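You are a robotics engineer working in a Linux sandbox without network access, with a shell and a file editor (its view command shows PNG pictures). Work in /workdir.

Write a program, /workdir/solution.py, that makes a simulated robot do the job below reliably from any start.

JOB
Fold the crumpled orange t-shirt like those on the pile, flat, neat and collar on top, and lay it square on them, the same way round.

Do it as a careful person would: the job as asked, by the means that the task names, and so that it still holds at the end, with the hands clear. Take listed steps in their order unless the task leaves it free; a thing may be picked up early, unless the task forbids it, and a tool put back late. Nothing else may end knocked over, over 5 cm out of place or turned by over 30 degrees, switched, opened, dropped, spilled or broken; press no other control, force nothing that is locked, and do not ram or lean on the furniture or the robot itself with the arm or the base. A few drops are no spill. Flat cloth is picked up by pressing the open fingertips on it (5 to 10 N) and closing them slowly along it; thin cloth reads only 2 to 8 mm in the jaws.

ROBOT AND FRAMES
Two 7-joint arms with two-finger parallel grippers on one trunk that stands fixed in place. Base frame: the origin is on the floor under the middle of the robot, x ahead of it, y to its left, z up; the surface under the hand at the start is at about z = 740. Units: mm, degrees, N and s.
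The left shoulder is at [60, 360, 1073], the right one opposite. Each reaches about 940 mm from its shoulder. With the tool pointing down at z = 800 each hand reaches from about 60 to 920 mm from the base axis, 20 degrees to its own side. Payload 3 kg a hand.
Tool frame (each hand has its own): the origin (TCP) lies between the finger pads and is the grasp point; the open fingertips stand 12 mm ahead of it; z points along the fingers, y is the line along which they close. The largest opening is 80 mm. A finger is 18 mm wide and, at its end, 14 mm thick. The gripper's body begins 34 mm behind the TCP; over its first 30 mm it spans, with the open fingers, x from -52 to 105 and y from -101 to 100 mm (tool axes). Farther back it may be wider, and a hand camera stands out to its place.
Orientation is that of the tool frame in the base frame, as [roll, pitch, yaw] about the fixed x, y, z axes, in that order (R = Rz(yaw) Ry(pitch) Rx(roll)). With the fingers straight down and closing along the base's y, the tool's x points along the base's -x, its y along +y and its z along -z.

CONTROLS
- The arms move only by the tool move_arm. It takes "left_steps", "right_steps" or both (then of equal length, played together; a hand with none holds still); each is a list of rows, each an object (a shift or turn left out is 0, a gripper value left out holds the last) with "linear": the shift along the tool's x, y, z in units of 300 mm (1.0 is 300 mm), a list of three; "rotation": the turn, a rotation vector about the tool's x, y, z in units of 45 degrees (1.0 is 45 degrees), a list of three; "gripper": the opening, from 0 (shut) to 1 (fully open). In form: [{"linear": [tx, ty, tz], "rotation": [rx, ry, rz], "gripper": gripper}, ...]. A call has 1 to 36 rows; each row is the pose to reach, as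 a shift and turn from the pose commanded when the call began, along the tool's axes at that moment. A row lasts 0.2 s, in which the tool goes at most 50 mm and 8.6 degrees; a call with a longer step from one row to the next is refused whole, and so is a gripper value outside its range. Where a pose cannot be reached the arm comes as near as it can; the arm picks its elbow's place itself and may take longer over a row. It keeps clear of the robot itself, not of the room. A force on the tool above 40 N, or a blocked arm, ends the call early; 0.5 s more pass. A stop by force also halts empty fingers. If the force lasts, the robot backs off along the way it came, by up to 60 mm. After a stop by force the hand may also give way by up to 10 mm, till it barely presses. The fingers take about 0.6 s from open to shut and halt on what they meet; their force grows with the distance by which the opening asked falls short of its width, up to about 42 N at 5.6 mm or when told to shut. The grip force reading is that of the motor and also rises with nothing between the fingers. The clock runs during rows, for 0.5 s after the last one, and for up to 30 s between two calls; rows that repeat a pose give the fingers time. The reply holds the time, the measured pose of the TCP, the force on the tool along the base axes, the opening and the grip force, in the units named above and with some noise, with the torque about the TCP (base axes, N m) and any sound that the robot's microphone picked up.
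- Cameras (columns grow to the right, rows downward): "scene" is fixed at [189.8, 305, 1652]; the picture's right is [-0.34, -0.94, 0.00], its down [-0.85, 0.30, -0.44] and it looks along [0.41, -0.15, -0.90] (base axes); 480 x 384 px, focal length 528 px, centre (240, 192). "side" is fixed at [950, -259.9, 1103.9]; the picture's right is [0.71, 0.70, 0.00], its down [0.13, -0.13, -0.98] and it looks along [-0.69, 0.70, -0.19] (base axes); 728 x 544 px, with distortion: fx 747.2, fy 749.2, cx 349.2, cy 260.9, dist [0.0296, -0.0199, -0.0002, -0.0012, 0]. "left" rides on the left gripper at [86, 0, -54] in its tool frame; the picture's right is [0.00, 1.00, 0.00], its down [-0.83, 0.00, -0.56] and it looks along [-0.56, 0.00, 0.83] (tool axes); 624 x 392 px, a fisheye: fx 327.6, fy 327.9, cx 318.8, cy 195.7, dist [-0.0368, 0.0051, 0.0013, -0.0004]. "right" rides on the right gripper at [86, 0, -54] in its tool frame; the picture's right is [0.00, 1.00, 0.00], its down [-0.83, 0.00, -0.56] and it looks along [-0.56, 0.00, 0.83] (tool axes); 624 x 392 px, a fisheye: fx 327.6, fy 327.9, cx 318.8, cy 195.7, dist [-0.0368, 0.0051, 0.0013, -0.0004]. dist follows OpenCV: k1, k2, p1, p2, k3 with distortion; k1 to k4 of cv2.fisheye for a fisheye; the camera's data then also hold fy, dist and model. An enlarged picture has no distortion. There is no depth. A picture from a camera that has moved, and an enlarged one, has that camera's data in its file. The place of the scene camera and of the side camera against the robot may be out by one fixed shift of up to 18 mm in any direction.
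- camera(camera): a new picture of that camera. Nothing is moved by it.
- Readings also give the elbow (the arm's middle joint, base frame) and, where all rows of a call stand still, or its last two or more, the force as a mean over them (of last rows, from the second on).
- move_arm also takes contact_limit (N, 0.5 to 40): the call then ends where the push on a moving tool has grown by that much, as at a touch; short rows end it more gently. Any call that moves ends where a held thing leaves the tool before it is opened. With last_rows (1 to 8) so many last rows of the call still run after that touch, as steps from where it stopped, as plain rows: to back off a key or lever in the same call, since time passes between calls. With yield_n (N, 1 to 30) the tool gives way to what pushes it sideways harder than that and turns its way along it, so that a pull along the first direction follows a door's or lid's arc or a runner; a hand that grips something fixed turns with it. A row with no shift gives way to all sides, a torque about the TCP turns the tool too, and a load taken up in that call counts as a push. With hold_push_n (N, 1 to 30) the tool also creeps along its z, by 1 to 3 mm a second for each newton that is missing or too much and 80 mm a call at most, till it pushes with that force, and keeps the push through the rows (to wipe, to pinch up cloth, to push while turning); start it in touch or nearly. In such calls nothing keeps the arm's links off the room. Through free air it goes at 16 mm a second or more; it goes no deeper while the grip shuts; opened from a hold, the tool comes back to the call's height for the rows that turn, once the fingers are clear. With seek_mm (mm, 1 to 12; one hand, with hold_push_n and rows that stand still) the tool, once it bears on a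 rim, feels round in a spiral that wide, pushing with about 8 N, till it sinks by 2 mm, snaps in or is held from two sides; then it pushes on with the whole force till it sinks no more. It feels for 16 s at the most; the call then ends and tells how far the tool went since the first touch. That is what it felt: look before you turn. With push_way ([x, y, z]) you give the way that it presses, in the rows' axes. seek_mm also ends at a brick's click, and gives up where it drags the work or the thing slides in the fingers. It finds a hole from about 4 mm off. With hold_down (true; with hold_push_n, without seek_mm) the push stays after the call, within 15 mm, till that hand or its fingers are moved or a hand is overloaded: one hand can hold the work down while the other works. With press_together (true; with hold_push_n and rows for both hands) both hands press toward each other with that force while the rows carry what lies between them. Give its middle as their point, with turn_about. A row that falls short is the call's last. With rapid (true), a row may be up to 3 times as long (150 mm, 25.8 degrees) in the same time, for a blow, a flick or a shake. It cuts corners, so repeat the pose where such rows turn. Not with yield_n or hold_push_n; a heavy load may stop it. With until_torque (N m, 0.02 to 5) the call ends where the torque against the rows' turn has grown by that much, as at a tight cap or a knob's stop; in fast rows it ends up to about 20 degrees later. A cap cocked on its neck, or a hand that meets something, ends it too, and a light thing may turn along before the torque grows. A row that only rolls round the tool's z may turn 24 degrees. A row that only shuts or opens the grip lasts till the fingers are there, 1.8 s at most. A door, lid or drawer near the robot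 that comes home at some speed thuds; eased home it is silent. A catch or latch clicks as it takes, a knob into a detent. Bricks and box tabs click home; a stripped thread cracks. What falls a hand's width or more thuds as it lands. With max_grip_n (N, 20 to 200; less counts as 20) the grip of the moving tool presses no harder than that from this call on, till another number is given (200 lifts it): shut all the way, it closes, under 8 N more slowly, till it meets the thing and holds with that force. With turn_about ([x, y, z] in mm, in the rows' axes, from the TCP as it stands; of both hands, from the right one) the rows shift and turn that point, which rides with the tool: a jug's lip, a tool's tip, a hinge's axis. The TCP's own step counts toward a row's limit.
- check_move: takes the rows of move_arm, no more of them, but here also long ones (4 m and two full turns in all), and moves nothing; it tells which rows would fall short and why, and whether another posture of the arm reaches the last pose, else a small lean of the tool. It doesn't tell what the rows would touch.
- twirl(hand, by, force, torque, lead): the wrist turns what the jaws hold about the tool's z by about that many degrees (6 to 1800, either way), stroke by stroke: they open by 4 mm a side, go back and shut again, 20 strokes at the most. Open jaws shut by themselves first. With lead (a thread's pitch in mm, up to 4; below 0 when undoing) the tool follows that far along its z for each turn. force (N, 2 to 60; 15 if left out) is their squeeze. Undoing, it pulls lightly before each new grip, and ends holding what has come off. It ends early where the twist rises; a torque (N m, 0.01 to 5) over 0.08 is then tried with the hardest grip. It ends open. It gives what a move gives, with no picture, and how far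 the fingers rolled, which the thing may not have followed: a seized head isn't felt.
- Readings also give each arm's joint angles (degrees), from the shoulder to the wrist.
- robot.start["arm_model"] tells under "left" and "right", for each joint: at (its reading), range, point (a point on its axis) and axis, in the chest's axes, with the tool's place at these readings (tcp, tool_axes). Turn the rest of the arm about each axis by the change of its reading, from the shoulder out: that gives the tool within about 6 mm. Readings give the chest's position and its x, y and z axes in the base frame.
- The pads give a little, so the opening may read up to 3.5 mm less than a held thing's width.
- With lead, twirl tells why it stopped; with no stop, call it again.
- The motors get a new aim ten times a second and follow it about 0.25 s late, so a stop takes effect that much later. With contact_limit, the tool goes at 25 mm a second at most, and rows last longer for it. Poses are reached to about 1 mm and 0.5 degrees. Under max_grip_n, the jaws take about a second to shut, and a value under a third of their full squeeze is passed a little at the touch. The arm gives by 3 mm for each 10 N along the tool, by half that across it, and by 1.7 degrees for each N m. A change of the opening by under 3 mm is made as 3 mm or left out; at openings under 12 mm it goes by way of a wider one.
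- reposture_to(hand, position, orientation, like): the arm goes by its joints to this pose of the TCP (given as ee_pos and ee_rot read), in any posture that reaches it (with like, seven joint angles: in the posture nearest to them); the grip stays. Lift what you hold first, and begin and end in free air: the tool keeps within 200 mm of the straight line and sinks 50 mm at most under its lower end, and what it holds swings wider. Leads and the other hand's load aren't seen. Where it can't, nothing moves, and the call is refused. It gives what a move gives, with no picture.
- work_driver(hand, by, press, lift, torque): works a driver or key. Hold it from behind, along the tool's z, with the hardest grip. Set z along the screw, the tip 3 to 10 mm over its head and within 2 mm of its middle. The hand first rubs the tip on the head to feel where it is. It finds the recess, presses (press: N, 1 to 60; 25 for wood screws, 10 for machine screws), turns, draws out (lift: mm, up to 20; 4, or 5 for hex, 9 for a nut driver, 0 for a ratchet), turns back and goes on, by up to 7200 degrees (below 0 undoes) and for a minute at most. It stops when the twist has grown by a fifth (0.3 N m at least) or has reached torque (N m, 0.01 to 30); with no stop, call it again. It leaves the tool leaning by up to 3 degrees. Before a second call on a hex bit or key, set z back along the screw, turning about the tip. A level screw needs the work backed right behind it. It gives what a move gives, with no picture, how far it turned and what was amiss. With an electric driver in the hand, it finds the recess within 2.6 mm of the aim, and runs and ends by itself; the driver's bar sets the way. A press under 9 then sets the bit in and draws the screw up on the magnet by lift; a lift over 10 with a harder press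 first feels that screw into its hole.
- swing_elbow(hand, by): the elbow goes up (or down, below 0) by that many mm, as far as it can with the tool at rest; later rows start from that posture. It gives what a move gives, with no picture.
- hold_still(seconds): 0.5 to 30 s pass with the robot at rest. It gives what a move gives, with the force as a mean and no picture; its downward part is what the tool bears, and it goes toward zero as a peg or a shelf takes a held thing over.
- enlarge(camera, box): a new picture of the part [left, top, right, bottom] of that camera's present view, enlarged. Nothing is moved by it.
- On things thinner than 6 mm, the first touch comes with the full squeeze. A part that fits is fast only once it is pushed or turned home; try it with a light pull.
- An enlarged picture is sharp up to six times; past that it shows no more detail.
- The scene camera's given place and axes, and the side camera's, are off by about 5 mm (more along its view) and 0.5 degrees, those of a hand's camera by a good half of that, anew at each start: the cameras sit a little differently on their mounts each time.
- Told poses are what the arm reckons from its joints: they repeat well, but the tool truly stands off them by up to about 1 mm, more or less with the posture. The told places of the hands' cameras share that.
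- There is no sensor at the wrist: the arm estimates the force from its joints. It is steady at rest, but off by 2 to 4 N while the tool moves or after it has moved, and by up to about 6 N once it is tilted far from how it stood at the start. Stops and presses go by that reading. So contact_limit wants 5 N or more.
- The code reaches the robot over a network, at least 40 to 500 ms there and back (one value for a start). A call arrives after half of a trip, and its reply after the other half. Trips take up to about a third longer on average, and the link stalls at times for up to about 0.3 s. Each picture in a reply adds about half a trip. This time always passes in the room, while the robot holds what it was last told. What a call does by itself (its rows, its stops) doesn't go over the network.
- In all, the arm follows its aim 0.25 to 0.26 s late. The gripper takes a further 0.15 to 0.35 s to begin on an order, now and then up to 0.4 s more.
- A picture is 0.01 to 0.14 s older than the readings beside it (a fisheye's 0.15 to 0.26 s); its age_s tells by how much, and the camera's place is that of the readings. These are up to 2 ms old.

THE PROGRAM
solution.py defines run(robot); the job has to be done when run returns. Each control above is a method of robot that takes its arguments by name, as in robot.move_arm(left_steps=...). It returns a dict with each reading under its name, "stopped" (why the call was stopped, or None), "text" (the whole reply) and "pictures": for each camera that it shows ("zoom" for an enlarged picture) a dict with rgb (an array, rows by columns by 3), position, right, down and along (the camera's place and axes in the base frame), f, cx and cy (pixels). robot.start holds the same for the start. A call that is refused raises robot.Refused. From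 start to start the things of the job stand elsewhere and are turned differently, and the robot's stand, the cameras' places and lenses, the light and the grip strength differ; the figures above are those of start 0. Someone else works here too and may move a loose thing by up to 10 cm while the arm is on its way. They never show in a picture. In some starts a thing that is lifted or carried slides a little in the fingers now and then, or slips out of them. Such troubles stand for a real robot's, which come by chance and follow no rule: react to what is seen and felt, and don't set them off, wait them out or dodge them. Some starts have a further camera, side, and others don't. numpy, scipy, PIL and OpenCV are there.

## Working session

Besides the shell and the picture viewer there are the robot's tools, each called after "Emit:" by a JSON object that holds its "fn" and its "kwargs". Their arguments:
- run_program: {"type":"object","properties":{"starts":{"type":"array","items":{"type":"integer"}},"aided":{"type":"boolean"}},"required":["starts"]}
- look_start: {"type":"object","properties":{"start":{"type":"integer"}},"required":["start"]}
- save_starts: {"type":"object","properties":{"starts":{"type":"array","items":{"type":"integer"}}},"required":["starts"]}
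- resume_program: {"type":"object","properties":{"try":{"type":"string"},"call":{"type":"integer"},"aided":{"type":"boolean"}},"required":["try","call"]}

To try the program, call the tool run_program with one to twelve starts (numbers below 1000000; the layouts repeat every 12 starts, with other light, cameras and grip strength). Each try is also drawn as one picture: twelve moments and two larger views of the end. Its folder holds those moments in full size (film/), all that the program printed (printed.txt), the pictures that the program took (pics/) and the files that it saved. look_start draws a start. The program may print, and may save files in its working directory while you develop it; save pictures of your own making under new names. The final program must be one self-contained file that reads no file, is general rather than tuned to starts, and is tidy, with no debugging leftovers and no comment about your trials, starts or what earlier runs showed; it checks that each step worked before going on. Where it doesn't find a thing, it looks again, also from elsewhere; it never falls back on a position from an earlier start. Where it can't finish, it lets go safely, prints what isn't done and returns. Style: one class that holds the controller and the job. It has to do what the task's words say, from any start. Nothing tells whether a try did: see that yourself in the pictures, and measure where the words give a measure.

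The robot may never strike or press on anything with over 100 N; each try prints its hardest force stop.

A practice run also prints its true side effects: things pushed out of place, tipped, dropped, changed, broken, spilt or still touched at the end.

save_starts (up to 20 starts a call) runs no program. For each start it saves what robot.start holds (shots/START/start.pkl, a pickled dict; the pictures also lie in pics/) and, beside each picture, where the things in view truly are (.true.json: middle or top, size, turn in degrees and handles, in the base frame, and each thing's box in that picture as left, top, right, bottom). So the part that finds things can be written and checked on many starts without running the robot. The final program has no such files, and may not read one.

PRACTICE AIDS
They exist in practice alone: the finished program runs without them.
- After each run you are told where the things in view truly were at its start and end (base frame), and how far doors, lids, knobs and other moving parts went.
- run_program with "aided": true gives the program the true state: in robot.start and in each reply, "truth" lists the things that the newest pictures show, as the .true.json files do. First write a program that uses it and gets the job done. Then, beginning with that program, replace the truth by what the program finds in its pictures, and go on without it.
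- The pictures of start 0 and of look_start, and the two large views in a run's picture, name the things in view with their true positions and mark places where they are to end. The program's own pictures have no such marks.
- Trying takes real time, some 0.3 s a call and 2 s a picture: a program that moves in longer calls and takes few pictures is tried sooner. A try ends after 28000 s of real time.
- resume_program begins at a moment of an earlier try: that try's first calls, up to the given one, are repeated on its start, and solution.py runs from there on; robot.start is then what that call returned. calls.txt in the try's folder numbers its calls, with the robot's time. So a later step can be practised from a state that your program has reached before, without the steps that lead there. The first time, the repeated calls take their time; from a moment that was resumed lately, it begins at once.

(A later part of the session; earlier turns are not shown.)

```bash
cd /workdir && sed -n 421,900p solution.py; ls runs/047_start88/pics | grep png | tr '\n' ' '; ls runs/047_start88/film
```

```text
        self.move(ways, speed=25)

    # ---------------------------------------------------------------- seeing

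    @staticmethod
    def seen_at(picture, *grid):
        """The colours that a hand's picture shows at a grid of x, y and z, and how well it shows each."""
        rays = np.dstack(np.broadcast_arrays(*grid)).astype(np.float32) - np.float32(picture["position"])
        x, y, z = (rays @ np.float32(picture[axis]) for axis in ("right", "down", "along"))
        radius = np.hypot(x, y) + 1e-6
        angle = np.arctan2(radius, z)
        scale = angle * np.polyval(np.float32([*picture["dist"][::-1], 1]), angle ** 2) / radius
        column = np.float32(picture["f"] * scale * x + picture["cx"] - 0.5)
        row = np.float32(picture["fy"] * scale * y + picture["cy"] - 0.5)
        rows, columns = picture["rgb"].shape[:2]
        seen = (column > 1) & (column < columns - 2) & (row > 1) & (row < rows - 2) & (angle < 1.05)
        # The open fingers hide the sides of the picture's lower part.
        seen &= (y < 0.27 * z) | ((np.abs(x) < 0.32 * z) & (y < 0.55 * z))
        steepness = rays[..., 2] ** 2 / np.sum(rays ** 2, axis=2)
        return cv2.remap(picture["rgb"], column, row, cv2.INTER_LINEAR).astype(np.float32), seen * (steepness ** 6 + 1e-6)

    def look(self, spots, height=6.0):
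        """Look down with the hands' cameras at their spots (x, y); the result is a colour map of the table."""
        self.travel({hand: place((x - 60, y), 540, 0, (-15, 0)) for hand, (x, y) in spots.items()}, 80)
        self.colour = self.glance(spots, height)
        return self.colour

    def glance(self, hands, height):
        self.pictures = [self.robot.camera(camera=hand)["pictures"][hand] for hand in hands]
        return self.merged(height)

    def merged(self, height):
        views = [self.seen_at(picture, MAP_X, MAP_Y, TABLE_Z + height) for picture in self.pictures]
        weight = sum(good for _, good in views)
        return sum(colour * good[..., None] for colour, good in views) / np.maximum(weight, 1e-9)[..., None]

    @staticmethod
    def orange(colour):
        return (colour[..., 0] - colour[..., 1]) / (colour.sum(axis=2) + 20) > 0.11

    def orange_share(self, hand, spot, radius, height, expected=False):
        """The share of the patch around a spot where the hand's camera sees cloth other than as expected."""
        colour = self.glance([hand], height)
        patch = (np.hypot(MAP_X - spot[0], MAP_Y - spot[1]) < radius) & colour.any(axis=2)
        return np.count_nonzero(patch & (self.orange(colour) != expected)) / max(np.count_nonzero(patch), 1)

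    def check_in_place(self, hand, pose, thickness):
        # A tall heap shows another outline from close by.
        if self.orange_share(hand, pose, 50, pose[2] - TABLE_Z - FINGERTIP + 6, self.orange(self.colour)) > (0.6 if thickness >= HEAP else 0.35):
            raise Setback("the shirt is no longer where it was seen")

    def over_corner(self, hand, opening):
        """By the close view just taken, where the hand has the cloth's corner duly between its fingers."""
        frame = Frame(self.aim[hand][:2], heading(-self.closing(hand)))
        side = -np.sign(frame.of(self.middle)[1])
        cloth = self.orange(self.merged(7.0)) & (np.hypot(*frame.of_map()) < 60)
        w = np.clip(np.nan_to_num(middling(self.edge(cloth, frame, [-30, -25, -20], side)) - side * INSET), -10, 10)
        s = np.clip(np.nan_to_num(middling(self.end(cloth, frame, w + np.array([-9, 0, 9]), 1)) - (opening / 2 - 7)), -12, 12)
        return frame.at(s, w)

    def survey(self):
        """Find the table and the pile, from several places if need be."""
        middle = np.mean([self.aim[hand][1] for hand in HANDS])
        for x, y in ((510, middle), (620, middle + 50), (450, middle - 100), (450, middle + 200)):
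            colour = self.look({"left": (x, y + 150), "right": (x, y - 350)}, 0.0)
            if self.find_pile():
                return self.find_table(colour)
        raise Setback("the pile is not in view")

    def find_table(self, colour):
        cloth = np.any(blobs(self.orange(colour), 40000), axis=0).astype(np.uint8)
        grey = cv2.blur(colour.min(axis=2), (3, 3))
        bright = np.percentile(grey[(cv2.dilate(cloth, disc(60)) > cv2.dilate(cloth, disc(30)))], 60)
        top = (grey > 0.66 * bright) | (cv2.dilate(cloth, disc(12)) > 0)
        top = blobs(cv2.morphologyEx(top.astype(np.uint8), cv2.MORPH_OPEN, disc(10)))[0]
        self.near_edge = np.median(np.where(top, MAP_X, np.inf).min(axis=0)[top.any(axis=0)])
        front = top.any(axis=1) & (MAP_X[:, 0] < self.near_edge + 350)
        self.left_edge = np.median(np.where(top, MAP_Y, -np.inf).max(axis=1)[front])
        self.right_edge = np.median(np.where(top, MAP_Y, np.inf).min(axis=1)[front])

    def find_pile(self):
        """Take the pile's place from the last look; tells whether it was seen whole."""
        found = []
        for mask in blobs(self.orange(self.merged(35.0)), 60000):
            frame, (length, width) = self.rectangle(mask, 0.0)
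            if 320 < length < 440 and 250 < width < 340 and area_of(mask) > 0.8 * length * width and abs(frame.angle) < 45:
                found.append((frame, (length, width), mask))
        if found:
            self.pile, self.pile_size, mask = min(found, key=lambda pile: pile[0].origin[1])
            self.pile_mask = cv2.dilate(mask.astype(np.uint8), disc(14)) > 0
        return bool(found)

    @staticmethod
    def rectangle(mask, angle_near):
        centre, (a, b), angle = cv2.minAreaRect(np.float32(outline_of(mask)))
        return Frame(centre, nearest_turn(angle if a > b else angle + 90, angle_near, 180.0)), (max(a, b), min(a, b))

    def shirt_in(self, colour):
        found = blobs(self.orange(colour) & ~self.pile_mask & (MAP_Y > self.right_edge))
        if not found:
            raise Setback("the shirt is not in view")
        self.middle = points_of(found[0]).mean(axis=0)
        return found[0]

    def look_at_work(self, shift=(0.0, 0.0)):
        x, y = self.work + shift
        colour = self.look({"left": (x + 80, y + 500), "right": (x + 40, y)})
        self.find_pile()
        return self.shirt_in(colour)

    def look_at_pile(self, height):
        self.rise(HANDS, 240)
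        return self.look({"left": (self.work[0] + 10, 380), "right": self.pile.origin + [30, 0]}, height)

    def ink(self, mask):
        """The points of the last look that are both darker and paler than the cloth around them."""
        def dip(grid, blur, radius):
            grid = cv2.GaussianBlur(grid, (0, 0), blur)
            return 1 - grid / np.maximum(cv2.morphologyEx(grid, cv2.MORPH_CLOSE, disc(radius)), 0.01)
        red, blue = self.colour[..., 0], self.colour[..., 2]
        marked = np.minimum(dip(red, 0.8, 14), dip((red - blue) / (self.colour.sum(axis=2) + 20), 1.2, 20)) > 0.13
        return points_of(marked & (cv2.erode(mask.astype(np.uint8), disc(14)) > 0))

    def shows_back(self, mask, chest):
        """Whether no part of the print is to be seen at its place below the collar."""
        s, w = chest.of(self.ink(mask))
        return np.count_nonzero((np.abs(s + COLLAR_TO_PRINT) < 32) & (np.abs(w) < 90)) < 28

    def print_frame(self, mask):
        """The frame of the whole print, or None."""
        ink, middle, marks = self.ink(mask), points_of(mask).mean(axis=0), np.arange(-400.0, 401.0, CELL)
        best = 110.0, None
        for angle in np.arange(-90.0, 90.0, 1.5) if len(ink) > best[0] else ():
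            frame = Frame(middle, angle)
            counts = np.histogram2d(*frame.of(ink), [marks, marks])[0].astype(np.float32)
            # The roots favour marks that are spread over the whole band, as a wrinkle's shadow is not.
            part = np.sqrt(np.abs(cv2.boxFilter(counts, -1, (17, 5), normalize=False)))
            score = sum(np.roll(part, (i, j), (0, 1)) for i in (-5, 0, 5) for j in (-25, -8, 8, 25)) ** 2 / 12
            i, j = np.unravel_index(score.argmax(), score.shape)
            if score[i, j] > best[0]:
                best = score[i, j], Frame(frame.at(marks[i] + CELL / 2, marks[j] + CELL / 2), angle)
        return best[1]

    @staticmethod
    def tips(mask):
        """The pointed ends of an outline, most prominent first."""
        outline, middle = outline_of(mask), points_of(mask).mean(axis=0)
        kernel = disc(70).astype(np.float32)
        around = cv2.filter2D(mask.astype(np.float32), -1, kernel / kernel.sum())
        score = np.linalg.norm(outline - middle, axis=1) - 400 * sample(around, outline)
        found = []
        while len(found) < 4 and np.isfinite(score.max()):
            found.append(outline[np.argmax(score)])
            score[np.linalg.norm(outline - found[-1], axis=1) < 200] = -np.inf
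        return found

    @staticmethod
    def inward(mask, tip, radius=50):
        cloth = points_of(mask)
        return heading(cloth[np.linalg.norm(cloth - tip, axis=1) < radius].mean(axis=0) - tip)

    @staticmethod
    def edge(mask, frame, s, side):
        """For each s, the outermost w of the cloth on that side (+1 or -1)."""
        w = side * np.arange(450.0, -450.0, -1.0)
        inside = sample(mask, frame.at(np.asarray(s, float)[:, None], w[None, :]))
        return np.where(inside.any(axis=1), w[inside.argmax(axis=1)], np.nan)

    @staticmethod
    def end(mask, frame, w, side):
        """For each w, the outermost s of the cloth at that end (+1 or -1)."""
        s = side * np.arange(900.0, -900.0, -1.0)
        inside = sample(mask, frame.at(s[None, :], np.asarray(w, float)[:, None]))
        return np.where(inside.any(axis=1), s[inside.argmax(axis=1)], np.nan)

    @staticmethod
    def known(measure):
        if not np.all(np.isfinite(measure)):
            raise Setback("an edge of the shirt is missing")
        return measure

    def side(self, mask, frame, s, side):
        """The w of the cloth's edge on that side, around s."""
        return self.known(middling(self.edge(mask, frame, s + np.arange(-24.0, 25.0, 6.0), side)))

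    @staticmethod
    def straight(s, w):
        s, w = s[np.isfinite(w)], w[np.isfinite(w)]
        if len(s) < 5:
            raise Setback("an edge of the shirt is missing")
        i, j = np.triu_indices(len(s), len(s) // 3)
        slope = np.median((w[j] - w[i]) / (s[j] - s[i]))
        return slope, np.median(w - slope * s)

    @staticmethod
    def well_inside(mask, point, margin):
        """The nearest point that has cloth all around it."""
        inner = points_of(cv2.erode(mask.astype(np.uint8), disc(margin)) > 0)
        if not len(inner):
            raise Setback("too little of the shirt is in view")
        return inner[np.argmin(np.linalg.norm(inner - point, axis=1))]

    @staticmethod
    def chest_frame(mask, toward=90.0, flank_weight=1.0):
        """The frame at the collar of a shirt that lies about that way, and how well collar and right flank fit its outline."""
        depth = sum(cv2.distanceTransform(side.astype(np.uint8), cv2.DIST_L2, 5) for side in (mask, ~mask)) * CELL - CELL / 2
        nearness = 1 / (1 + (depth / 6) ** 2)
        parts = dotted(COLLAR, 6), dotted(FLANK, 14)
        rough = Frame((0, 0), toward)
        s, w = rough.of(outline_of(mask))
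        origins = rough.at(*np.meshgrid(s.max() + np.arange(-50, 30, 2), np.arange(w.min(), w.max(), 4))).reshape(-1, 2)
        best = (0.0,)
        for angle in toward + np.arange(-24.0, 25.0, 1.5):
            fits = [sample(nearness, origins[:, None] + Frame((0, 0), angle).at(*part.T)).mean(axis=1) for part in parts]
            score = fits[0] + flank_weight * fits[1]
            i = np.argmax(score)
            if score[i] > best[0]:
                best = score[i], Frame(origins[i], angle), fits[0][i], fits[1][i]
        return best[1:]

    def hem_frame(self, mask):
        """The frame at the far corner of the hem, how much of that corner is missing, and the hem's slant."""
        outline = outline_of(mask)
        frame = Frame(outline[np.argmax(outline @ unit(-50))], 90.0)
        for _ in range(2):
            s, w = np.arange(30.0, 300.0, 10.0), np.arange(40.0, 220.0, 10.0)
            side, hem = self.straight(s, self.edge(mask, frame, s, -1)), self.straight(w, self.end(mask, frame, w, -1))
            frame = Frame(frame.at(np.polyval(hem, side[1]), side[1]), frame.angle + np.degrees(np.arctan(side[0])))
        missing = np.linalg.norm(outline - frame.origin, axis=1).min()
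        return frame, missing, np.degrees(hem[0])

    @staticmethod
    def sleeve_tip(mask, chest):
        outline = outline_of(mask & (MAP_Y > chest.origin[1] - 330))
        return outline[np.argmax(outline @ unit(chest.angle - 80))]

    def packet_frame(self, mask):
        """The frame, length and width of the folded shirt, from the middle of its right end."""
        frame, size = self.rectangle(mask, 90.0)
        for _ in range(2):
            s = np.arange(40 - size[0] / 2, size[0] / 2 - 80, 10.0)
            near, far = (self.straight(s, self.edge(mask, frame, s, side)) for side in (1, -1))
            frame = Frame(frame.at(0, (near[1] + far[1]) / 2), frame.angle + np.degrees((near[0] + far[0]) / 2))
        w = np.arange(-100.0, 101.0, 10.0)
        first, last = self.known((middling(self.end(mask, frame, w, -1)), np.fmax.reduce(self.end(mask, frame, w, 1))))
        return Frame(frame.at(first, 0), frame.angle), last - first, near[1] - far[1]

    # ---------------------------------------------------------------- the job

    def pile_side(self):
        return self.pile.origin[1] + self.pile_size[1] / 2

    def choose_workplace(self):
        """Where the middle of the hem is to lie: beside the pile, on the table and in reach of both hands."""
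        x = max(self.near_edge + 150, 530.0)
        easy, utmost = (352 - np.sqrt(reach ** 2 - (x + 60) ** 2) for reach in (790, 858))
        y = min(max(easy, self.pile_side() + 90), max(utmost, self.left_edge - LENGTH - 20))
        x_most = 60 + np.sqrt(818 ** 2 - min(y + 25 + 360, 818) ** 2) - 215
        self.work = np.array([max(self.near_edge + 150, min(x_most, x)), y])

    def tip_grip(self, hand, mask, tip, depth):
        inward = self.inward(mask, tip)
        return place(tip + depth * unit(inward), 0, nearest_turn(inward, FACING[hand], 180.0))

    def hem_grips(self, mask):
        """The grips at the two most pointed ends, if one straight edge as long as the hem joins them."""
        right, left = sorted(self.tips(mask)[:2], key=lambda tip: tip[1])
        bow = np.linalg.norm(np.linspace(right, left, 12)[:, None] - outline_of(mask), axis=2).min(axis=1).max()
        if 370 < np.linalg.norm(left - right) < 520 and bow < 75 and left[1] - right[1] > 200:
            return {"left": self.tip_grip("left", mask, left, 25), "right": self.tip_grip("right", mask, right, 22)}
        return None

    def shake_out(self, mask):
        """Spread the shirt by the corners of its hem."""
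        self.pinch(self.hem_grips(mask), 36, 40, 6)
        span = min(np.linalg.norm(self.aim["left"][:2] - self.aim["right"][:2]) + 5, 420)
        self.turn_crosswise(self.draw_out(span, LENGTH - 15, 340), 0.0)

    def take_tip(self, mask):
        """Begin anew from the most pointed end that is in reach."""
        grips = [(hand, self.tip_grip(hand, mask, tip, 25)) for tip in self.tips(mask) for hand in HANDS[::-1]]
        self.pinch(dict([next((grip for grip in grips if self.seated(*grip) is not None), grips[0])]), 40, HEAP, 7)
        self.open_out()

    def open_out(self):
        """Find the lowest end of the shirt that one hand holds, and spread it between both ends or leave that end out to be taken.

        From lowest end to lowest end, the hold changes between a corner of the hem and the opposite sleeve or shoulder.
        """
        self.face_down, self.flips, self.on_pile = False, 0, False
        hand, = self.holding
        length = self.hang_up(hand)
        if hand == "left" or length < LENGTH - 10 or self.hold_failed or self.pile_home is not None:
            self.put_down(hand, length)
            return
        self.hold_failed, spot = True, self.aim[hand][:2]
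        self.trail(hand, length, spot, (340, spot[1] - 90))
        self.untwist(hand, self.aim[hand])
        mask = self.shirt_in(self.look({"left": (min(spot[0], 620), spot[1] + 160)}))
        outline = outline_of(mask)
        self.pinch({"left": self.tip_grip("left", mask, outline[np.argmax(outline @ (spot - self.aim[hand][:2]))], 28)}, PINCH, HEAP, 7)
        self.turn_crosswise(self.draw_out(min(length, 750) - 55, 2 * HALF_WIDTH, self.near_edge + 70), 52.0)

    def hang_up(self, hand):
        """Let the shirt hang from one hand where both can reach, and measure its length with the other hand's camera."""
        other, toward = ("left", -60.0) if hand == "right" else ("right", 60.0)
        y = max(self.pile_side() + 140, 0)
        view = Frame((min(self.farthest_x(each, y, HIGHEST) for each in HANDS) - 10, y), toward)
        self.rise([hand], 450)
        self.travel({other: place(view.at(-400, 0), 170, toward, 50 * unit(toward))}, 80)
        self.untwist(hand, self.aim[hand])
        self.carry({hand: [place(view.origin, HIGHEST, FACING[hand])]}, 40, ease=6)
        self.state = self.robot.hold_still(seconds=1.0)
        across, height = np.meshgrid(np.arange(-150.0, 150.0, CELL), np.arange(330.0, 0.0, -CELL))
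        colour, weight = self.seen_at(self.robot.camera(camera=other)["pictures"][other], *view.at(0, across).transpose(2, 0, 1), TABLE_Z + height)
        parts = cv2.connectedComponents((self.orange(colour) & (weight > 0)).astype(np.uint8))[1]
        hanging = np.isin(parts, np.flatnonzero(np.bincount(parts[height > 200])[1:] > 200) + 1)
        return HIGHEST - height[hanging].min(initial=height.max())

    def trail(self, hand, length, start, end):
        """Lower the hanging shirt while drawing it along, so that its lowest part lies stretched out."""
        way = np.subtract(end, start)
        self.carry({hand: [place(start + along * way, min(length + 20, HIGHEST) - down * np.linalg.norm(way), FACING[hand])
                           for along, down in ((0, 0), (0.1, 0.1), (0.55, 0.35), (1, 0.72))]}, 36, ease=3)

    def put_down(self, hand, length):
        """Leave the hanging shirt in a heap, with its lowest end in the right hand's reach."""
        x, y = self.aim[hand][:2]
        x = min(x, SHOULDER["right"][0] + np.sqrt(750 ** 2 - min(y - SHOULDER["right"][1], 600) ** 2))
        heap = self.near_edge + 160, min(y + 230, self.left_edge - 160)
        self.trail(hand, length, (x, y), heap)
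        self.carry({hand: [place(heap, 120, FACING[hand])]}, 36, ease=2)
        self.let_go([hand])

    def draw_out(self, span, length, end):
        """Lift the shirt, which hangs that long, and draw it out toward the robot; the right hand keeps its hold. Gives where its chest lies."""
        y = np.clip(200.0, self.pile_side() + 390, self.left_edge - span / 2 - 55)
        ys = {"left": y + span / 2, "right": y - span / 2}
        far = min(self.farthest_x(hand, ys[hand], length + 45) for hand in HANDS) - 20

        def way(hand, *stations):
            return [place((x, ys[hand]), length + up, FACING[hand]) for x, up in stations]
        self.carry({hand: [self.shifted(hand, up=100), *way(hand, (far - 160, -55), (far - 60, 45), (far, 35))] for hand in HANDS}, ease=6)
        self.carry({hand: way(hand, (far - 30, -20), (far - 230, -125), (end, -345)) for hand in HANDS}, ease=3)
        self.let_go(["left"])
        self.carry({"right": [self.shifted("right", (-20, -70), -50)]})
        return end + 290, y - 20

    def turn_crosswise(self, spot, toward):
        """With the hem in the right hand, take the shoulder on that side as well, and lay the shirt along the table's edge."""
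        mask = self.shirt_in(self.look({"left": (min(spot[0], 670), spot[1])}))
        chest, collar_fit, _ = self.chest_frame(mask, toward, toward / 100)
        if collar_fit < 0.62:
            raise Setback("the collar does not show")
        self.face_down, self.flips = self.shows_back(mask, chest), 0
        spot = self.well_inside(mask, chest.at(-62, -146), 28)
        self.pinch({"left": place(spot, 0, toward)}, WIDE_PINCH)
        self.turn_over(LENGTH + chest.of(spot)[0], 440.0, 90, max(self.work[1] - 45, self.pile_side() + 100), (-155, -240))

    def turn_over(self, span, hem_drop, left_yaw, hem_y, ends):
        """Lift the shirt by shoulder and hem till it hangs, and draw it toward the robot, to `ends` from the workplace's x."""
        ys, yaws = {"right": hem_y + 15, "left": hem_y + 15 + span}, {"left": left_yaw, "right": 90}
        drops = {"left": 380.0, "right": hem_drop}
        # The farther the shirt is dragged, the flatter it lies.
        touch = min(self.farthest_x("left", ys["left"] - 50, 500) - 85, self.farthest_x("right", ys["right"], hem_drop + 60) - 50, self.work[0] + 310)
        # The sleeve lands trailing toward the hem. The hem's corner lands before the rest of the lower edge, or it is turned under.
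        landing = {"left": [(90, -60, SLEEVE + 60), (150, -65, SLEEVE + 35), (110, -50, SLEEVE - 5), (15, 0, 24), (-35, 0, -8)],
                   "right": [(50, -60, SLEEVE + 30), (60, -65, 100), (40, -50, 60), (-5, 0, -3), (-55, 0, -30)]}
        ways = {}
        for hand, end in zip(HANDS, ends):
            home = max(self.work[0] + end, SHOULDER[hand][0] + np.sqrt(max(290 ** 2 - (ys[hand] - SHOULDER[hand][1]) ** 2, 0)))
            stations = [(touch + x, y, drops[hand] + height) for x, y, height in landing[hand]]
            stations += [(touch + along * (home - touch), 0, up * drops[hand]) for along, up in ((0.31, 0.81), (0.7, 0.47), (0.94, 0.17))]
            stations += [(home, 0, 24), (max(home, 2 * self.near_edge - home), 0, 16)]
            ways[hand] = [place((min(x, self.farthest_x(hand, ys[hand] + y, height) - 5), ys[hand] + y), height, yaws[hand]) for x, y, height in stations]
        self.carry({hand: [self.shifted(hand, up=60), raised((self.aim[hand] + way[0]) / 2, 130), *way[:2]] for hand, way in ways.items()}, 40, ease=6)
        self.carry({hand: way[2:] for hand, way in ways.items()}, 32, ease=2)
        self.let_go(HANDS, (-25, 0))
        self.face_down = not self.face_down

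    def fold_near_side(self, mask):
        """Pinch the ends of the far crease and turn the shirt over: that side then lies folded, next to the robot."""
        self.flips, self.smoothed = self.flips + 1, False
        chest, _, _ = self.chest_frame(mask)
        hem, _, _ = self.hem_frame(mask)
        fingers = np.array([-1, 0, 1]) * (WIDE_PINCH / 2 + 4)
        shoulder = max(-152.0, self.side(mask, chest, -80, -1) + 12)
        flap = 12.0 if shoulder > -152 else HALF_WIDTH - 146
        top = self.known(np.fmin.reduce(self.end(mask, chest, fingers[int(flap < 30):] + shoulder, 1))) - 14
        bottom = self.known(np.fmax.reduce(self.end(mask, hem, fingers[int(flap < 30):] + flap, -1))) + 22
        spots = {"left": chest.at(top, shoulder), "right": hem.at(bottom, flap)}
        line = spots["left"] - spots["right"]
        self.pinch({hand: place(spots[hand], 0, heading(line) + turn) for hand, turn in (("left", -180), ("right", 0))}, WIDE_PINCH, least=3.0)
        self.turn_over(LENGTH + top - bottom + 30, 362.0, -90, self.work[1], (-160, -160) if self.face_down else (-122, -127))

    @staticmethod
    def arc(crease, way, length, height):
        """The poses that carry an edge over the crease's pose, along the unit vector `way`."""
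        return [crease + [*way * length * along, height + length * up, 0, 0, 0]
                for along, up in ((-0.75, 0.45), (-0.4, 0.72), (0, 0.82), (0.45, 0.68), (0.8, 0.35), (1, 0))]

    def lay_flaw(self, mask):
        """How far the shirt with one side folded is from its due shape; up to 1 is good."""
        chest, collar_fit, flank_fit = self.chest_frame(mask)
        hem, missing, slant = self.hem_frame(mask)
        flaws = [(1 - collar_fit) / 0.3, (1 - flank_fit) / 0.55, abs(self.side(mask, chest, -90, 1) - WIDTH_AT_CHEST / 2) / 11,
                 abs(self.side(mask, hem, 70, 1) - HALF_WIDTH - WIDTH_AT_HEM / 2) / 18, missing / 14, abs(slant) / 5,
                 self.sleeve_pleat(mask, chest) / 30]
        return max(flaws)

    def sleeve_pleat(self, mask, chest):
        return SLEEVE_TIP + chest.of(self.sleeve_tip(mask, chest))[1]

    def smooth_sleeve(self, mask):
        """Draw the far sleeve out to where it lies on a flat shirt."""
        self.smoothed = True
        chest, _, _ = self.chest_frame(mask)
        tip, due = self.sleeve_tip(mask, chest), chest.at(-172, 36 - SLEEVE_TIP)
        self.pinch({"left": place(tip + [-6, 16] @ chest.axes, 0, chest.angle - 132)})
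        self.carry({"left": [self.shifted("left", up=10), self.shifted("left", due - self.aim["left"][:2], 16)]}, 16)
        self.let_go(["left"], -30 * chest.axes[1])

    def fold_far_side(self, mask):
        """Take the far sleeve and the far corner of the hem, and lay them over the back."""
        chest, _, _ = self.chest_frame(mask)
        hem, _, _ = self.hem_frame(mask)
        # The crease is aimed wide by what its rounding takes up.
        at_chest = 0.7 * self.side(mask, chest, -90, 1) - 0.85 * WIDTH_AT_CHEST - 5
        ends = [chest.at(-600, self.side(mask, chest, -600, 1) - WIDTH_AT_HEM - 14), chest.at(-90, at_chest)]
        crease = Frame(ends[1], heading(ends[1] - ends[0]))
        edges = {"left": self.sleeve_tip(mask, chest) - 6 * crease.axes[0], "right": hem.at(22, 0)}
        depths = {"left": 16, "right": 8}
        pleats = {"left": np.clip(self.sleeve_pleat(mask, chest), 0, 30), "right": 0}
        # The sleeve stays flat only if the fingers close across its upper seam.
        self.pinch({hand: place(edges[hand] + depths[hand] * crease.axes[1], 0, crease.angle + turn)
                    for hand, turn in (("left", -132), ("right", 0))})
        ways = {}
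        for hand in HANDS:
            flap = pleats[hand] - crease.of(self.aim[hand][:2])[1] - PINCH / 2 - 2
            ways[hand] = np.array(self.arc(place(crease.at(crease.of(edges[hand])[0], 0), 0, 0), crease.axes[1], flap, 13))
            # A grip that is askew to the crease is mirrored by the fold, short of winding the cloth round the fingers.
            yaw = self.aim[hand][3]
            turn = np.clip(2 * (nearest_turn(crease.angle, FACING[hand], 180.0) - yaw), -110, 110)
            ways[hand][:, 3] = np.linspace(yaw, yaw + turn, len(ways[hand]))
        try:
            self.carry(ways, 28, ease=2)
        finally:
            self.let_go(HANDS, 45 * crease.axes[1])

    @staticmethod
    def abreast(frame, hand, s, w, height, tilt=0.0):
        """The pose of a hand at the folded shirt's end, tilted along s; one behind the other, the hands lean apart."""
        stretch, aloft = np.linalg.norm(frame.at(s, -abs(w)) - SHOULDER["left"][:2]), np.interp(height, [20, 90], [0, 1])
        if hand == "left":
            low, high = np.interp(stretch, [510, 590], [14, 0]), np.interp(stretch, [700, 780], [20, 0])
        else:
            low, high = -15, np.interp(stretch, [700, 780, 830], [-8, -15, -27])
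        lean = tilt * frame.axes[0] + (low + aloft * (high - low)) * frame.axes[0, 1] * frame.axes[1]
        return place(frame.at(s, w), height, frame.angle - (90 if hand == "right" else 270), lean)

    def corners(self, mask, frame, end):
        """Where each hand takes that end (+1 or -1) of the folded shirt, as (s, w) on its edge."""
        rough = self.known(middling(self.end(mask, frame, np.arange(-100.0, 101.0, 10.0), end)))
        found = {}
        for hand, side in (("left", -1), ("right", 1)):
            w = self.side(mask, frame, rough - end * 47, side) - side * INSET
            found[hand] = np.array([self.known(middling(self.end(mask, frame, w + np.arange(-8.0, 9.0, 4.0), end))), w])
        return found

    def strip_flaw(self, mask):
        """How far the shirt with both sides folded is from its due shape; up to 1 is good."""
        frame, length, _ = self.packet_frame(mask)
        chest, collar_fit, _ = self.chest_frame(mask)
        s = np.linspace(40, length - 48, 12)
        due = np.interp(s, [75, length - 90], [WIDTH_AT_HEM, WIDTH_AT_CHEST]) / 2
        bulge = self.known(np.array([side * self.edge(mask, frame, s, side) - due for side in (1, -1)]))
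        flaws = [(1 - collar_fit) / 0.35, abs(frame.of(chest.origin)[1]) / 18, bulge.max() / 14, -bulge.min() / 19]
        return max(flaws)

    def fold_in_half(self, mask):
000_left.png 000_right.png 000_scene.png 000_side.png 002_left.png 003_right.png 006_left.png 007_right.png 010_left.png 011_right.png 030_left.png 033_left.png 049_left.png 050_right.png 053_left.png 054_right.png 071_left.png 072_right.png 075_left.png 076_right.png 092_left.png 093_right.png 096_left.png 097_right.png 110_left.png 111_right.png 117_left.png 118_right.png 120_left.png 121_right.png 123_right.png 130_left.png 131_right.png 134_left.png 135_right.png 147_left.png 148_right.png 152_left.png 153_right.png 156_left.png 157_right.png 160_left.png 161_right.png 171_left.png 172_right.png 174_left.png 175_right.png 188_left.png 189_right.png 225_left.png 226_right.png 234_left.png 235_right.png 243_left.png 244_right.png 246_left.png 247_right.png 00_0s.png
01_22s.png
02_40s.png
03_64s.png
04_90s.png
05_119s.png
06_148s.png
07_188s.png
08_244s.png
09_303s.png
10_356s.png
11_431s.png
```

```bash
cd /workdir && sed -n 900,1201p solution.py
```

```text
    def fold_in_half(self, mask):
        """Draw the strip along till both hands will reach its shoulders, and lay the hem on them."""
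        frame, _, _ = self.packet_frame(mask)
        hem, shoulders = self.corners(mask, frame, -1), self.corners(mask, frame, 1)
        self.pinch({hand: self.abreast(frame, hand, s + HEM_BITE / 2 - 5, w, 0) for hand, (s, w) in hem.items()}, HEM_BITE + 10, 22, 6, 3.3, 0.5)
        askew = {hand: self.aim[hand][3] - self.abreast(frame, hand, 0, 0, 0)[3] for hand in HANDS}
        # Held square, the hem draws the strip straight.
        hem = {hand: (np.mean([s for s, _ in hem.values()]), frame.of(self.aim[hand][:2])[1]) for hand in HANDS}
        s, w = shoulders["right"]
        draw = next((draw for draw in range(15, 500, 5) if self.seated("right", self.abreast(frame, "right", s - draw - 8, w, 8, -10), 0) is not None), 500)
        pile = frame.of(self.pile.at(0, self.pile_size[1] / 2))[0]
        draw = min(max(draw, frame.at(s, w)[1] - self.left_edge + 50), s - pile - 345)
        # Near the pile the hem is drawn upward, so that it stays clear of it.
        height = np.interp(pile - hem["right"][0] + draw, [-80, 0, 100, 260], [50, 100, 150, 230])
        sag = np.interp(height, [50, 110, 150, 230], [4, 14, 32, 66])
        drawn = {hand: self.abreast(frame, hand, s + HEM_BITE + sag - draw, w, height) + [0, 0, 0, askew[hand], 0, 0] for hand, (s, w) in hem.items()}
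        self.carry({hand: [(self.aim[hand] + drawn[hand]) / 2 + [*frame.axes[0] * (sag + draw / 2) / 2, 0.35 * height, 0, 0, 0], drawn[hand]] for hand in HANDS}, 25, ease=2)
        length = np.mean([shoulders[hand][0] - hem[hand][0] for hand in HANDS]) / 2 - HEM_BITE - 12
        ways = {hand: np.array(self.arc(self.abreast(frame, hand, s + HEM_BITE + length - draw, w, 0), frame.axes[0], length, 20)[:4]) for hand, (s, w) in hem.items()}
        for hand, way in ways.items():
            way[:, 3] += askew[hand] * np.array([0.7, 0.3, 0, -0.4])
        self.carry({hand: way[int(height > 140):] for hand, way in ways.items()}, 28, ease=2)
        s, w = frame.of_map()
        window = (np.abs(s - shoulders["right"][0] + draw) < 110) & (np.abs(w) < 220)
        shoulders = self.corners(self.shirt_in(self.glance(HANDS, 6.0) * window[..., None]), frame, 1)
        aside = np.mean([shoulders[hand][1] - 1.04 * hem[hand][1] for hand in HANDS])
        self.carry({hand: [self.abreast(frame, hand, s - HEM_BITE - HEM_SHORT[hand] - short, 1.04 * hem[hand][1] + aside, height) - [0, 0, 0, askew[hand], 0, 0]
                           for short, height in ((55, 110), (10, 40), (2, 19))] for hand, (s, _) in shoulders.items()}, 25, ease=2)
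        self.let_go(HANDS, 48 * frame.axes[0])

    def push_pile(self, goal, most_lean):
        """Push the pile sideways toward the goal, with both fingertips on its lowest shirt."""
        ahead, aside = self.pile.of(goal)
        side, slant = np.sign(aside), np.clip(ahead / abs(aside), -0.12, 0.12)
        reach = self.pile_size[1] / 2 + 15

        def pose(push, height, lean):
            return place(self.pile.at(10 + slant * push, side * (push - reach)), height, self.pile.angle + 89, lean * self.pile.axes[1])
        # On the way back the lean keeps the gripper's body off the shirt that has been laid on top.
        leans = range(-most_lean if side < 0 else 0, 0)
        lean = next((lean for lean in leans if np.allclose(self.reaching("right", pose(-35, 6, lean))[0], pose(-35, 6, lean))), 0)
        height = 4.5 + most_lean / 10
        self.travel({"right": pose(-30, 150, lean)}, 80)
        if self.pile_home is None:
            self.check_in_place("right", pose(15, 9, 0), PILE_HEIGHT)
            self.pile_home = self.pile.origin
        self.carry({"right": [pose(-25, height - 1, lean)]}, 30, ease=2)
        self.move({"right": [pose(abs(aside), height, lean)]}, 10, ease=3, **({"contact_limit": 18} if side < 0 else {}))
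        self.pile = Frame(self.pile.at(0, self.pile.of(self.aim["right"][:2])[1] + side * reach), self.pile.angle)
        back = -35 * side * self.pile.axes[1]
        self.move({"right": [self.shifted("right", back, 8), self.shifted("right", 1.4 * back, 150)]}, 30)

    def bring_pile(self, goal):
        for most_lean in (30, 20, 20, 30, 20, 20, 12, 12):
            if abs(self.pile.of(goal)[1]) > 20:
                self.push_pile(goal, most_lean)
                self.look_at_pile(9.0)
                self.find_pile()
        if abs(self.pile.of(goal)[1]) > 35:
            raise Setback("the pile does not slide to its place")

    def return_pile(self):
        if self.pile_home is not None:
            self.bring_pile(self.pile_home)
            self.pile_home = None

    def fetch_pile(self, mask):
        """Slide the pile toward the folded shirt till the left hand can work all along it, and look at both."""
        self.look_at_pile(9.0)
        self.find_pile()
        room = self.pile.of(outline_of(mask))[1].min() - self.pile_size[1] / 2 - 30
        need = next((aside for aside in range(0, 900, 5)
                     if np.linalg.norm(self.pile.at(PRINT_AT + PRINT_TO_GRIP, 118 + aside) - SHOULDER["left"][:2]) < 812
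                     and np.linalg.norm(self.pile.at(-245, 112 + aside) - SHOULDER["right"][:2]) > 250), room)
        self.bring_pile(self.pile.at(0, max(min(room, need), 0)))
        return self.shirt_in(self.merged(9.0))

    def lift_packet(self, mask):
        """Scoop up shoulders and hem together and begin to lift them; gives the frame, the hanging length and each hand's w."""
        frame, _, _ = self.packet_frame(mask)
        corners = self.corners(mask, frame, 1)
        grips = {hand: self.abreast(frame, hand, s - PACKET_BITE / 2 + 5, w, 0, -4) for hand, (s, w) in corners.items()}
        # The far shoulder is thin and may lie back under the hem: the left hand aims at its rolled corner and bites deeper.
        grips["left"][3] -= 14
        self.pinch(grips, PACKET_BITE + 10, thickness=36, force=6, least=3.0, sweep=1.0, shove=30 if self.shoulder_missed else 9)
        grips = dict(self.aim)
        askew = {hand: np.array([0, 0, 0, grips[hand][3] - self.abreast(frame, hand, 0, 0, 0)[3], 0, 0]) for hand in HANDS}
        hang = np.mean([s for s, _ in corners.values()]) - PACKET_BITE
        frame = Frame(frame.at(0, np.mean([frame.of(grip[:2])[1] for grip in grips.values()])), frame.angle)
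        ws = {hand: 1.02 * frame.of(grip[:2])[1] for hand, grip in grips.items()}
        rising = {hand: self.abreast(frame, hand, frame.of(grips[hand][:2])[0] - 4, w, 50) + askew[hand] for hand, w in ws.items()}
        self.carry({hand: [rising[hand], self.abreast(frame, hand, 0.85 * hang, w, 0.4 * hang)] for hand, w in ws.items()}, 32, ease=2)
        self.shoulder_missed = max(self.orange_share(hand, frame.at(0.85 * hang + 58, 0.76 * w), 12, 4.0) for hand, w in ws.items()) > 0.4
        if self.shoulder_missed:
            self.carry({hand: [rising[hand], grips[hand] + [*-12 * frame.axes[0], 10, 0, 0, 0]] for hand in HANDS}, 25, ease=2)
            self.let_go(HANDS, (PACKET_BITE - 5) * frame.axes[0])
            raise Setback("a shoulder stayed on the table")
        return frame, hang, ws, askew

    def recheck_pile(self):
        """With the shirt hanging over it, see whether the pile is still where it was."""
        ahead = MAP_X - self.aim["right"][0]
        window = (np.abs(ahead) > 100) & (np.abs(MAP_Y - self.pile.origin[1]) < 280) & (MAP_Y > self.right_edge)
        for part in blobs(self.orange(self.glance(HANDS, 35.0)) & window, 15000)[:1]:
            frame, _ = self.rectangle(part, 0.0)
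            frame = Frame(frame.origin, nearest_turn(frame.angle, self.pile.angle, 90.0))
            s, w = frame.of(outline_of(part))
            now = Frame(frame.at(np.sign(ahead[part].mean()) * (s.max() - self.pile_size[0] / 2), 0), frame.angle)
            if abs(np.ptp(w) - self.pile_size[1]) < 25 and np.linalg.norm(now.origin - self.pile.origin) > 20:
                if self.pile_home is not None:
                    self.pile_home = self.pile_home + now.origin - self.pile.origin
                self.pile = now

    def top_frame(self):
        """The frame on the pile in which the hands stand abreast: s runs from the collar to the fold."""
        return Frame(self.pile.at(0, -3), self.pile.angle + 180)

    def hang_straight(self, frame, hang, ws):
        """Raise one hand and lower the other till the shirt hangs straight; gives the length that hangs from each."""
        hangs = dict.fromkeys(HANDS, hang)
        for _ in range(3):
            self.state = self.robot.hold_still(seconds=0.5)
            ends = {}
            for hand, w in ws.items():
                cloth = self.orange(self.glance([hand], HANGING)) & (self.pile.of_map()[1] > self.pile_size[1] / 2 + 15)
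                ends[hand] = self.known(np.fmax.reduce(np.sign(w) * self.edge(cloth, frame, np.arange(-40, 41, 4), np.sign(w))))
            aside = (ends["right"] - ends["left"]) / 2
            if sum(ends.values()) > 340 or abs(aside) > 60:
                raise Setback("the folded shirt has fallen open")
            if abs(aside) < 4:
                break
            hangs = {hand: hang + np.clip(hangs[hand] - hang - aside * w / hang, -22, 22) for hand, w in ws.items()}
            self.carry({hand: [self.abreast(frame, hand, 0, w, HANGING + hangs[hand])] for hand, w in ws.items()}, 4, ease=3)
        return hangs

    def lay_on_pile(self, mask):
        """Lift the folded shirt till it hangs, set its fold at the pile's near edge and lay it forward."""
        frame, hang, ws, askew = self.lift_packet(self.fetch_pile(mask))
        top = self.top_frame()
        x, y = frame.at(0.2 * hang, 0)
        beside = 560, max(y, self.pile_side() + 205), top.angle
        turning = [Frame((x, y), angle) for x, y, angle in np.linspace((x, y, frame.angle), beside, 6)]
        self.carry({hand: [self.abreast(frame, hand, 0.6 * hang, w, 0.68 * hang),
                           *[self.abreast(turned, hand, 0, w, HANGING + hang) for turned in turning]] for hand, w in ws.items()}, 32, ease=4)
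        hangs = self.hang_straight(turning[-1], hang, ws)
        if not -25 < self.twist("right") < 40:
            self.twist_right_arm(10)
        self.carry({hand: [self.abreast(top, hand, top.origin[0] - 510, w, PILE_HEIGHT + hangs[hand] + 50)] for hand, w in ws.items()}, 32, ease=4)
        # A twisted upper arm and tilted hands keep the right elbow from backing out to the side.
        for _ in range(3):
            if not 16 < self.twist("right") < 45:
                self.twist_right_arm(40)
        self.on_pile = True
        self.recheck_pile()
        top, touch = self.top_frame(), hang - 5 - LANDING
        self.move({hand: [self.abreast(top, hand, touch, w, PILE_HEIGHT + hangs[hand] + 45, 25)] for hand, w in ws.items()}, 25, ease=4, jolts=2)
        stations = (0, 1.1), (0.02, 0.98), (0.22, 0.875), (0.54, 0.64), (0.77, 0.41), (0.94, 0.19), (1, 0.07)
        self.carry({hand: [self.abreast(top, hand, touch - along * (hangs[hand] - 5), w, PILE_HEIGHT + up * hangs[hand], 25 * (1 - along))
                           - along * askew[hand] for along, up in stations] for hand, w in ws.items()}, 25, ease=2)
        self.let_go(HANDS, -(PACKET_BITE + 5) * top.axes[0])

    def inspect(self):
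        """Look at the shirt on the pile; gives the frame of its print, or None, and the sides on which it juts out."""
        colour = self.look_at_pile(50.0)
        found = [mask for mask in blobs(self.orange(colour)) if sample(mask, self.pile.origin)]
        if not found:
            raise Setback("the pile is not in view")
        logo = self.print_frame(found[0])
        s, w = self.pile.of(outline_of(found[0]))
        extent = {"collar": s.max(), "fold": -s.min(), "left": w.max(), "right": -w.min()}
        return logo, [side for side in extent if extent[side] > MOST_EXTENT[side]]

    def draw_out_chest(self, logo):
        """Pinch the chest behind the shoulders and draw it forward over the hem, which stays behind."""
        top, ws = self.top_frame(), {"left": -114, "right": 114}
        (at, aside), skew = self.pile.of(logo.origin), np.radians(logo.angle - self.pile.angle) / 2
        centring = np.clip(0.4 * (aside + 3), -10, 10)
        self.middle = self.pile.at(-150, 0)
        # The front finger stays put, so that it does not sweep the hem into the grip.
        self.pinch({hand: self.abreast(top, hand, -at - PRINT_TO_GRIP - skew * w, w, PILE_HEIGHT, -2) for hand, w in ws.items()}, 40, 36, 11, 1.8, -1)
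        grips = {hand: top.of(self.aim[hand][:2]) for hand in HANDS}
        self.carry({hand: [self.abreast(top, hand, s - along * (PRINT_AT - at - skew * w - 29), w + along * (0.04 * w + centring), PILE_HEIGHT + height)
                           for along, height in ((0.05, 38), (0.88, 38), (1, 12))] for hand, (s, w) in grips.items()}, 16, ease=2)
        self.let_go(HANDS, -20 * top.axes[0])

    def pat_flat(self):
        """Press down the rounded folds along both sides and across the near end."""
        half = [(s, 116, 90) for s in (95, 58, -15, -52, -100)] + [(-160, w, 0) for w in (80, 43)]
        poses = [place(self.pile.at(s, side * w), PILE_HEIGHT, self.pile.angle + turn) for side in (1, -1) for s, w, turn in half[::side]]
        self.travel({"right": raised(poses[0], 130)}, 60)
        poses = [self.seated("right", pose, 0) for pose in poses]
        for pose in (pose for pose in poses if pose is not None):
            self.carry({"right": [self.shifted("right", up=pose[2] + 72 - self.aim["right"][2]), raised(pose, 72), raised(pose, 25)]}, 32)
            self.move({"right": [raised(pose, 3)]}, 4, contact_limit=10)

    def lies_square(self, logo, jutting):
        return (logo is not None and not jutting and abs(logo.angle - self.pile.angle) < 10
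                and np.all(np.abs(self.pile.of(logo.origin) - [PRINT_AT, 0]) < [30, 36]))

    def square_up(self):
        """Bring the shirt on the pile to its length and pat it flat; tells whether it then lies square."""
        logo, _ = self.inspect()
        for _ in range(2):
            if logo is not None and self.pile.of(logo.origin)[0] < PRINT_AT - 24:
                self.draw_out_chest(logo)
                logo, _ = self.inspect()
        if logo is None:
            return False
        self.pat_flat()
        return self.lies_square(*self.inspect())

    def take_off_pile(self):
        print("Trying again: the shirt does not lie square on the pile")
        self.on_pile, self.middle = False, self.pile.at(-100, 0)
        self.pinch({"right": place(self.pile.at(20, 0), PILE_HEIGHT, FACING["right"])}, WIDE_PINCH, HEAP, 7)
        self.open_out()

    def next_step(self, mask):
        """The step that the shirt's outline calls for."""
        frame, (length, width) = self.rectangle(mask, 90.0)
        crosswise = abs(frame.angle - 90) < 32
        folded = crosswise and self.face_down and width < 335 and area_of(mask) > 0.82 * length * width
        if folded and 300 < length < 420:
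            return self.lay_on_pile
        if not (crosswise and 590 < length < 760 and area_of(mask) > 150000 and self.flips <= MOST_FLIPS):
            return self.shake_out if self.untouched and self.hem_grips(mask) else self.take_tip
        leeway = 0.8 + 0.2 * self.flips
        if folded and self.strip_flaw(mask) < leeway:
            return self.fold_in_half
        chest, collar_fit, flank_fit = self.chest_frame(mask)
        if not folded and collar_fit + max(flank_fit, 0.4) < 1:
            return self.take_tip
        self.face_down &= self.shows_back(mask, chest)
        if not folded and self.flips:
            if not self.smoothed and (16 if flank_fit < 0.52 else 28) < self.sleeve_pleat(mask, chest) < 95:
                return self.smooth_sleeve
            if self.face_down and self.lay_flaw(mask) < leeway:
                return self.fold_far_side
        return self.fold_near_side

    def loosen(self):
        """After a setback, a hand lets go if it has not lifted the cloth or is held back by it, and of two that hold, the left."""
        loose = {hand for hand in self.holding if self.aim[hand][2] < TABLE_Z + 45 + 50 * self.on_pile}
        if loose or len(self.holding) == 2:
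            self.let_go(loose or ["left"])
        for hand in list(self.holding):
            if np.linalg.norm(self.state[hand + "_contact_force"]) > 10:
                self.let_go([hand])

    def advance(self, setbacks):
        """Look and take one step, after so many setbacks in a row; tells whether the shirt is to stay as it lies."""
        self.loosen()
        if self.holding:
            self.open_out()
        elif self.on_pile:
            if (setbacks < 3 and self.square_up()) or self.state["time"] > MOST_SECONDS - REFOLD_SECONDS:
                return True
            self.take_off_pile()
        else:
            if self.pile_home is None:
                self.choose_workplace()
            mask = self.look_at_work(min(30 * setbacks, 120) * unit(135 * setbacks))
            step = self.next_step(mask) if setbacks < 3 else self.take_tip
            if step != self.lay_on_pile and self.pile_home is not None:
                self.return_pile()
                mask = self.look_at_work()
            step(mask)
        return False

    def fold(self):
        setbacks = 0
        while setbacks < MOST_SETBACKS and (self.on_pile or self.state["time"] < MOST_SECONDS):
            try:
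                if self.advance(setbacks):
                    return
                setbacks = 0
            except (Setback, self.robot.Refused) as trouble:
                print("Trying again:", trouble)
                setbacks += 1
        raise Setback("the shirt is not folded neatly on the pile")

    def empty_hands(self):
        self.loosen()
        for hand in list(self.holding):
            self.put_down(hand, self.hang_up(hand))
        self.rise(HANDS, 240)

    def last_look(self):
        if self.on_pile and not self.lies_square(*self.inspect()):
            raise Setback("the shirt does not lie square on the pile")

    def run(self):
        for steps in ((self.survey, self.fold), (self.empty_hands,), (self.loosen, self.return_pile, self.last_look)):
            try:
                for step in steps:
                    step()
            except (Setback, self.robot.Refused) as trouble:
                print("Not done:", trouble)


def run(robot):
    ShirtFolder(robot).run()
```

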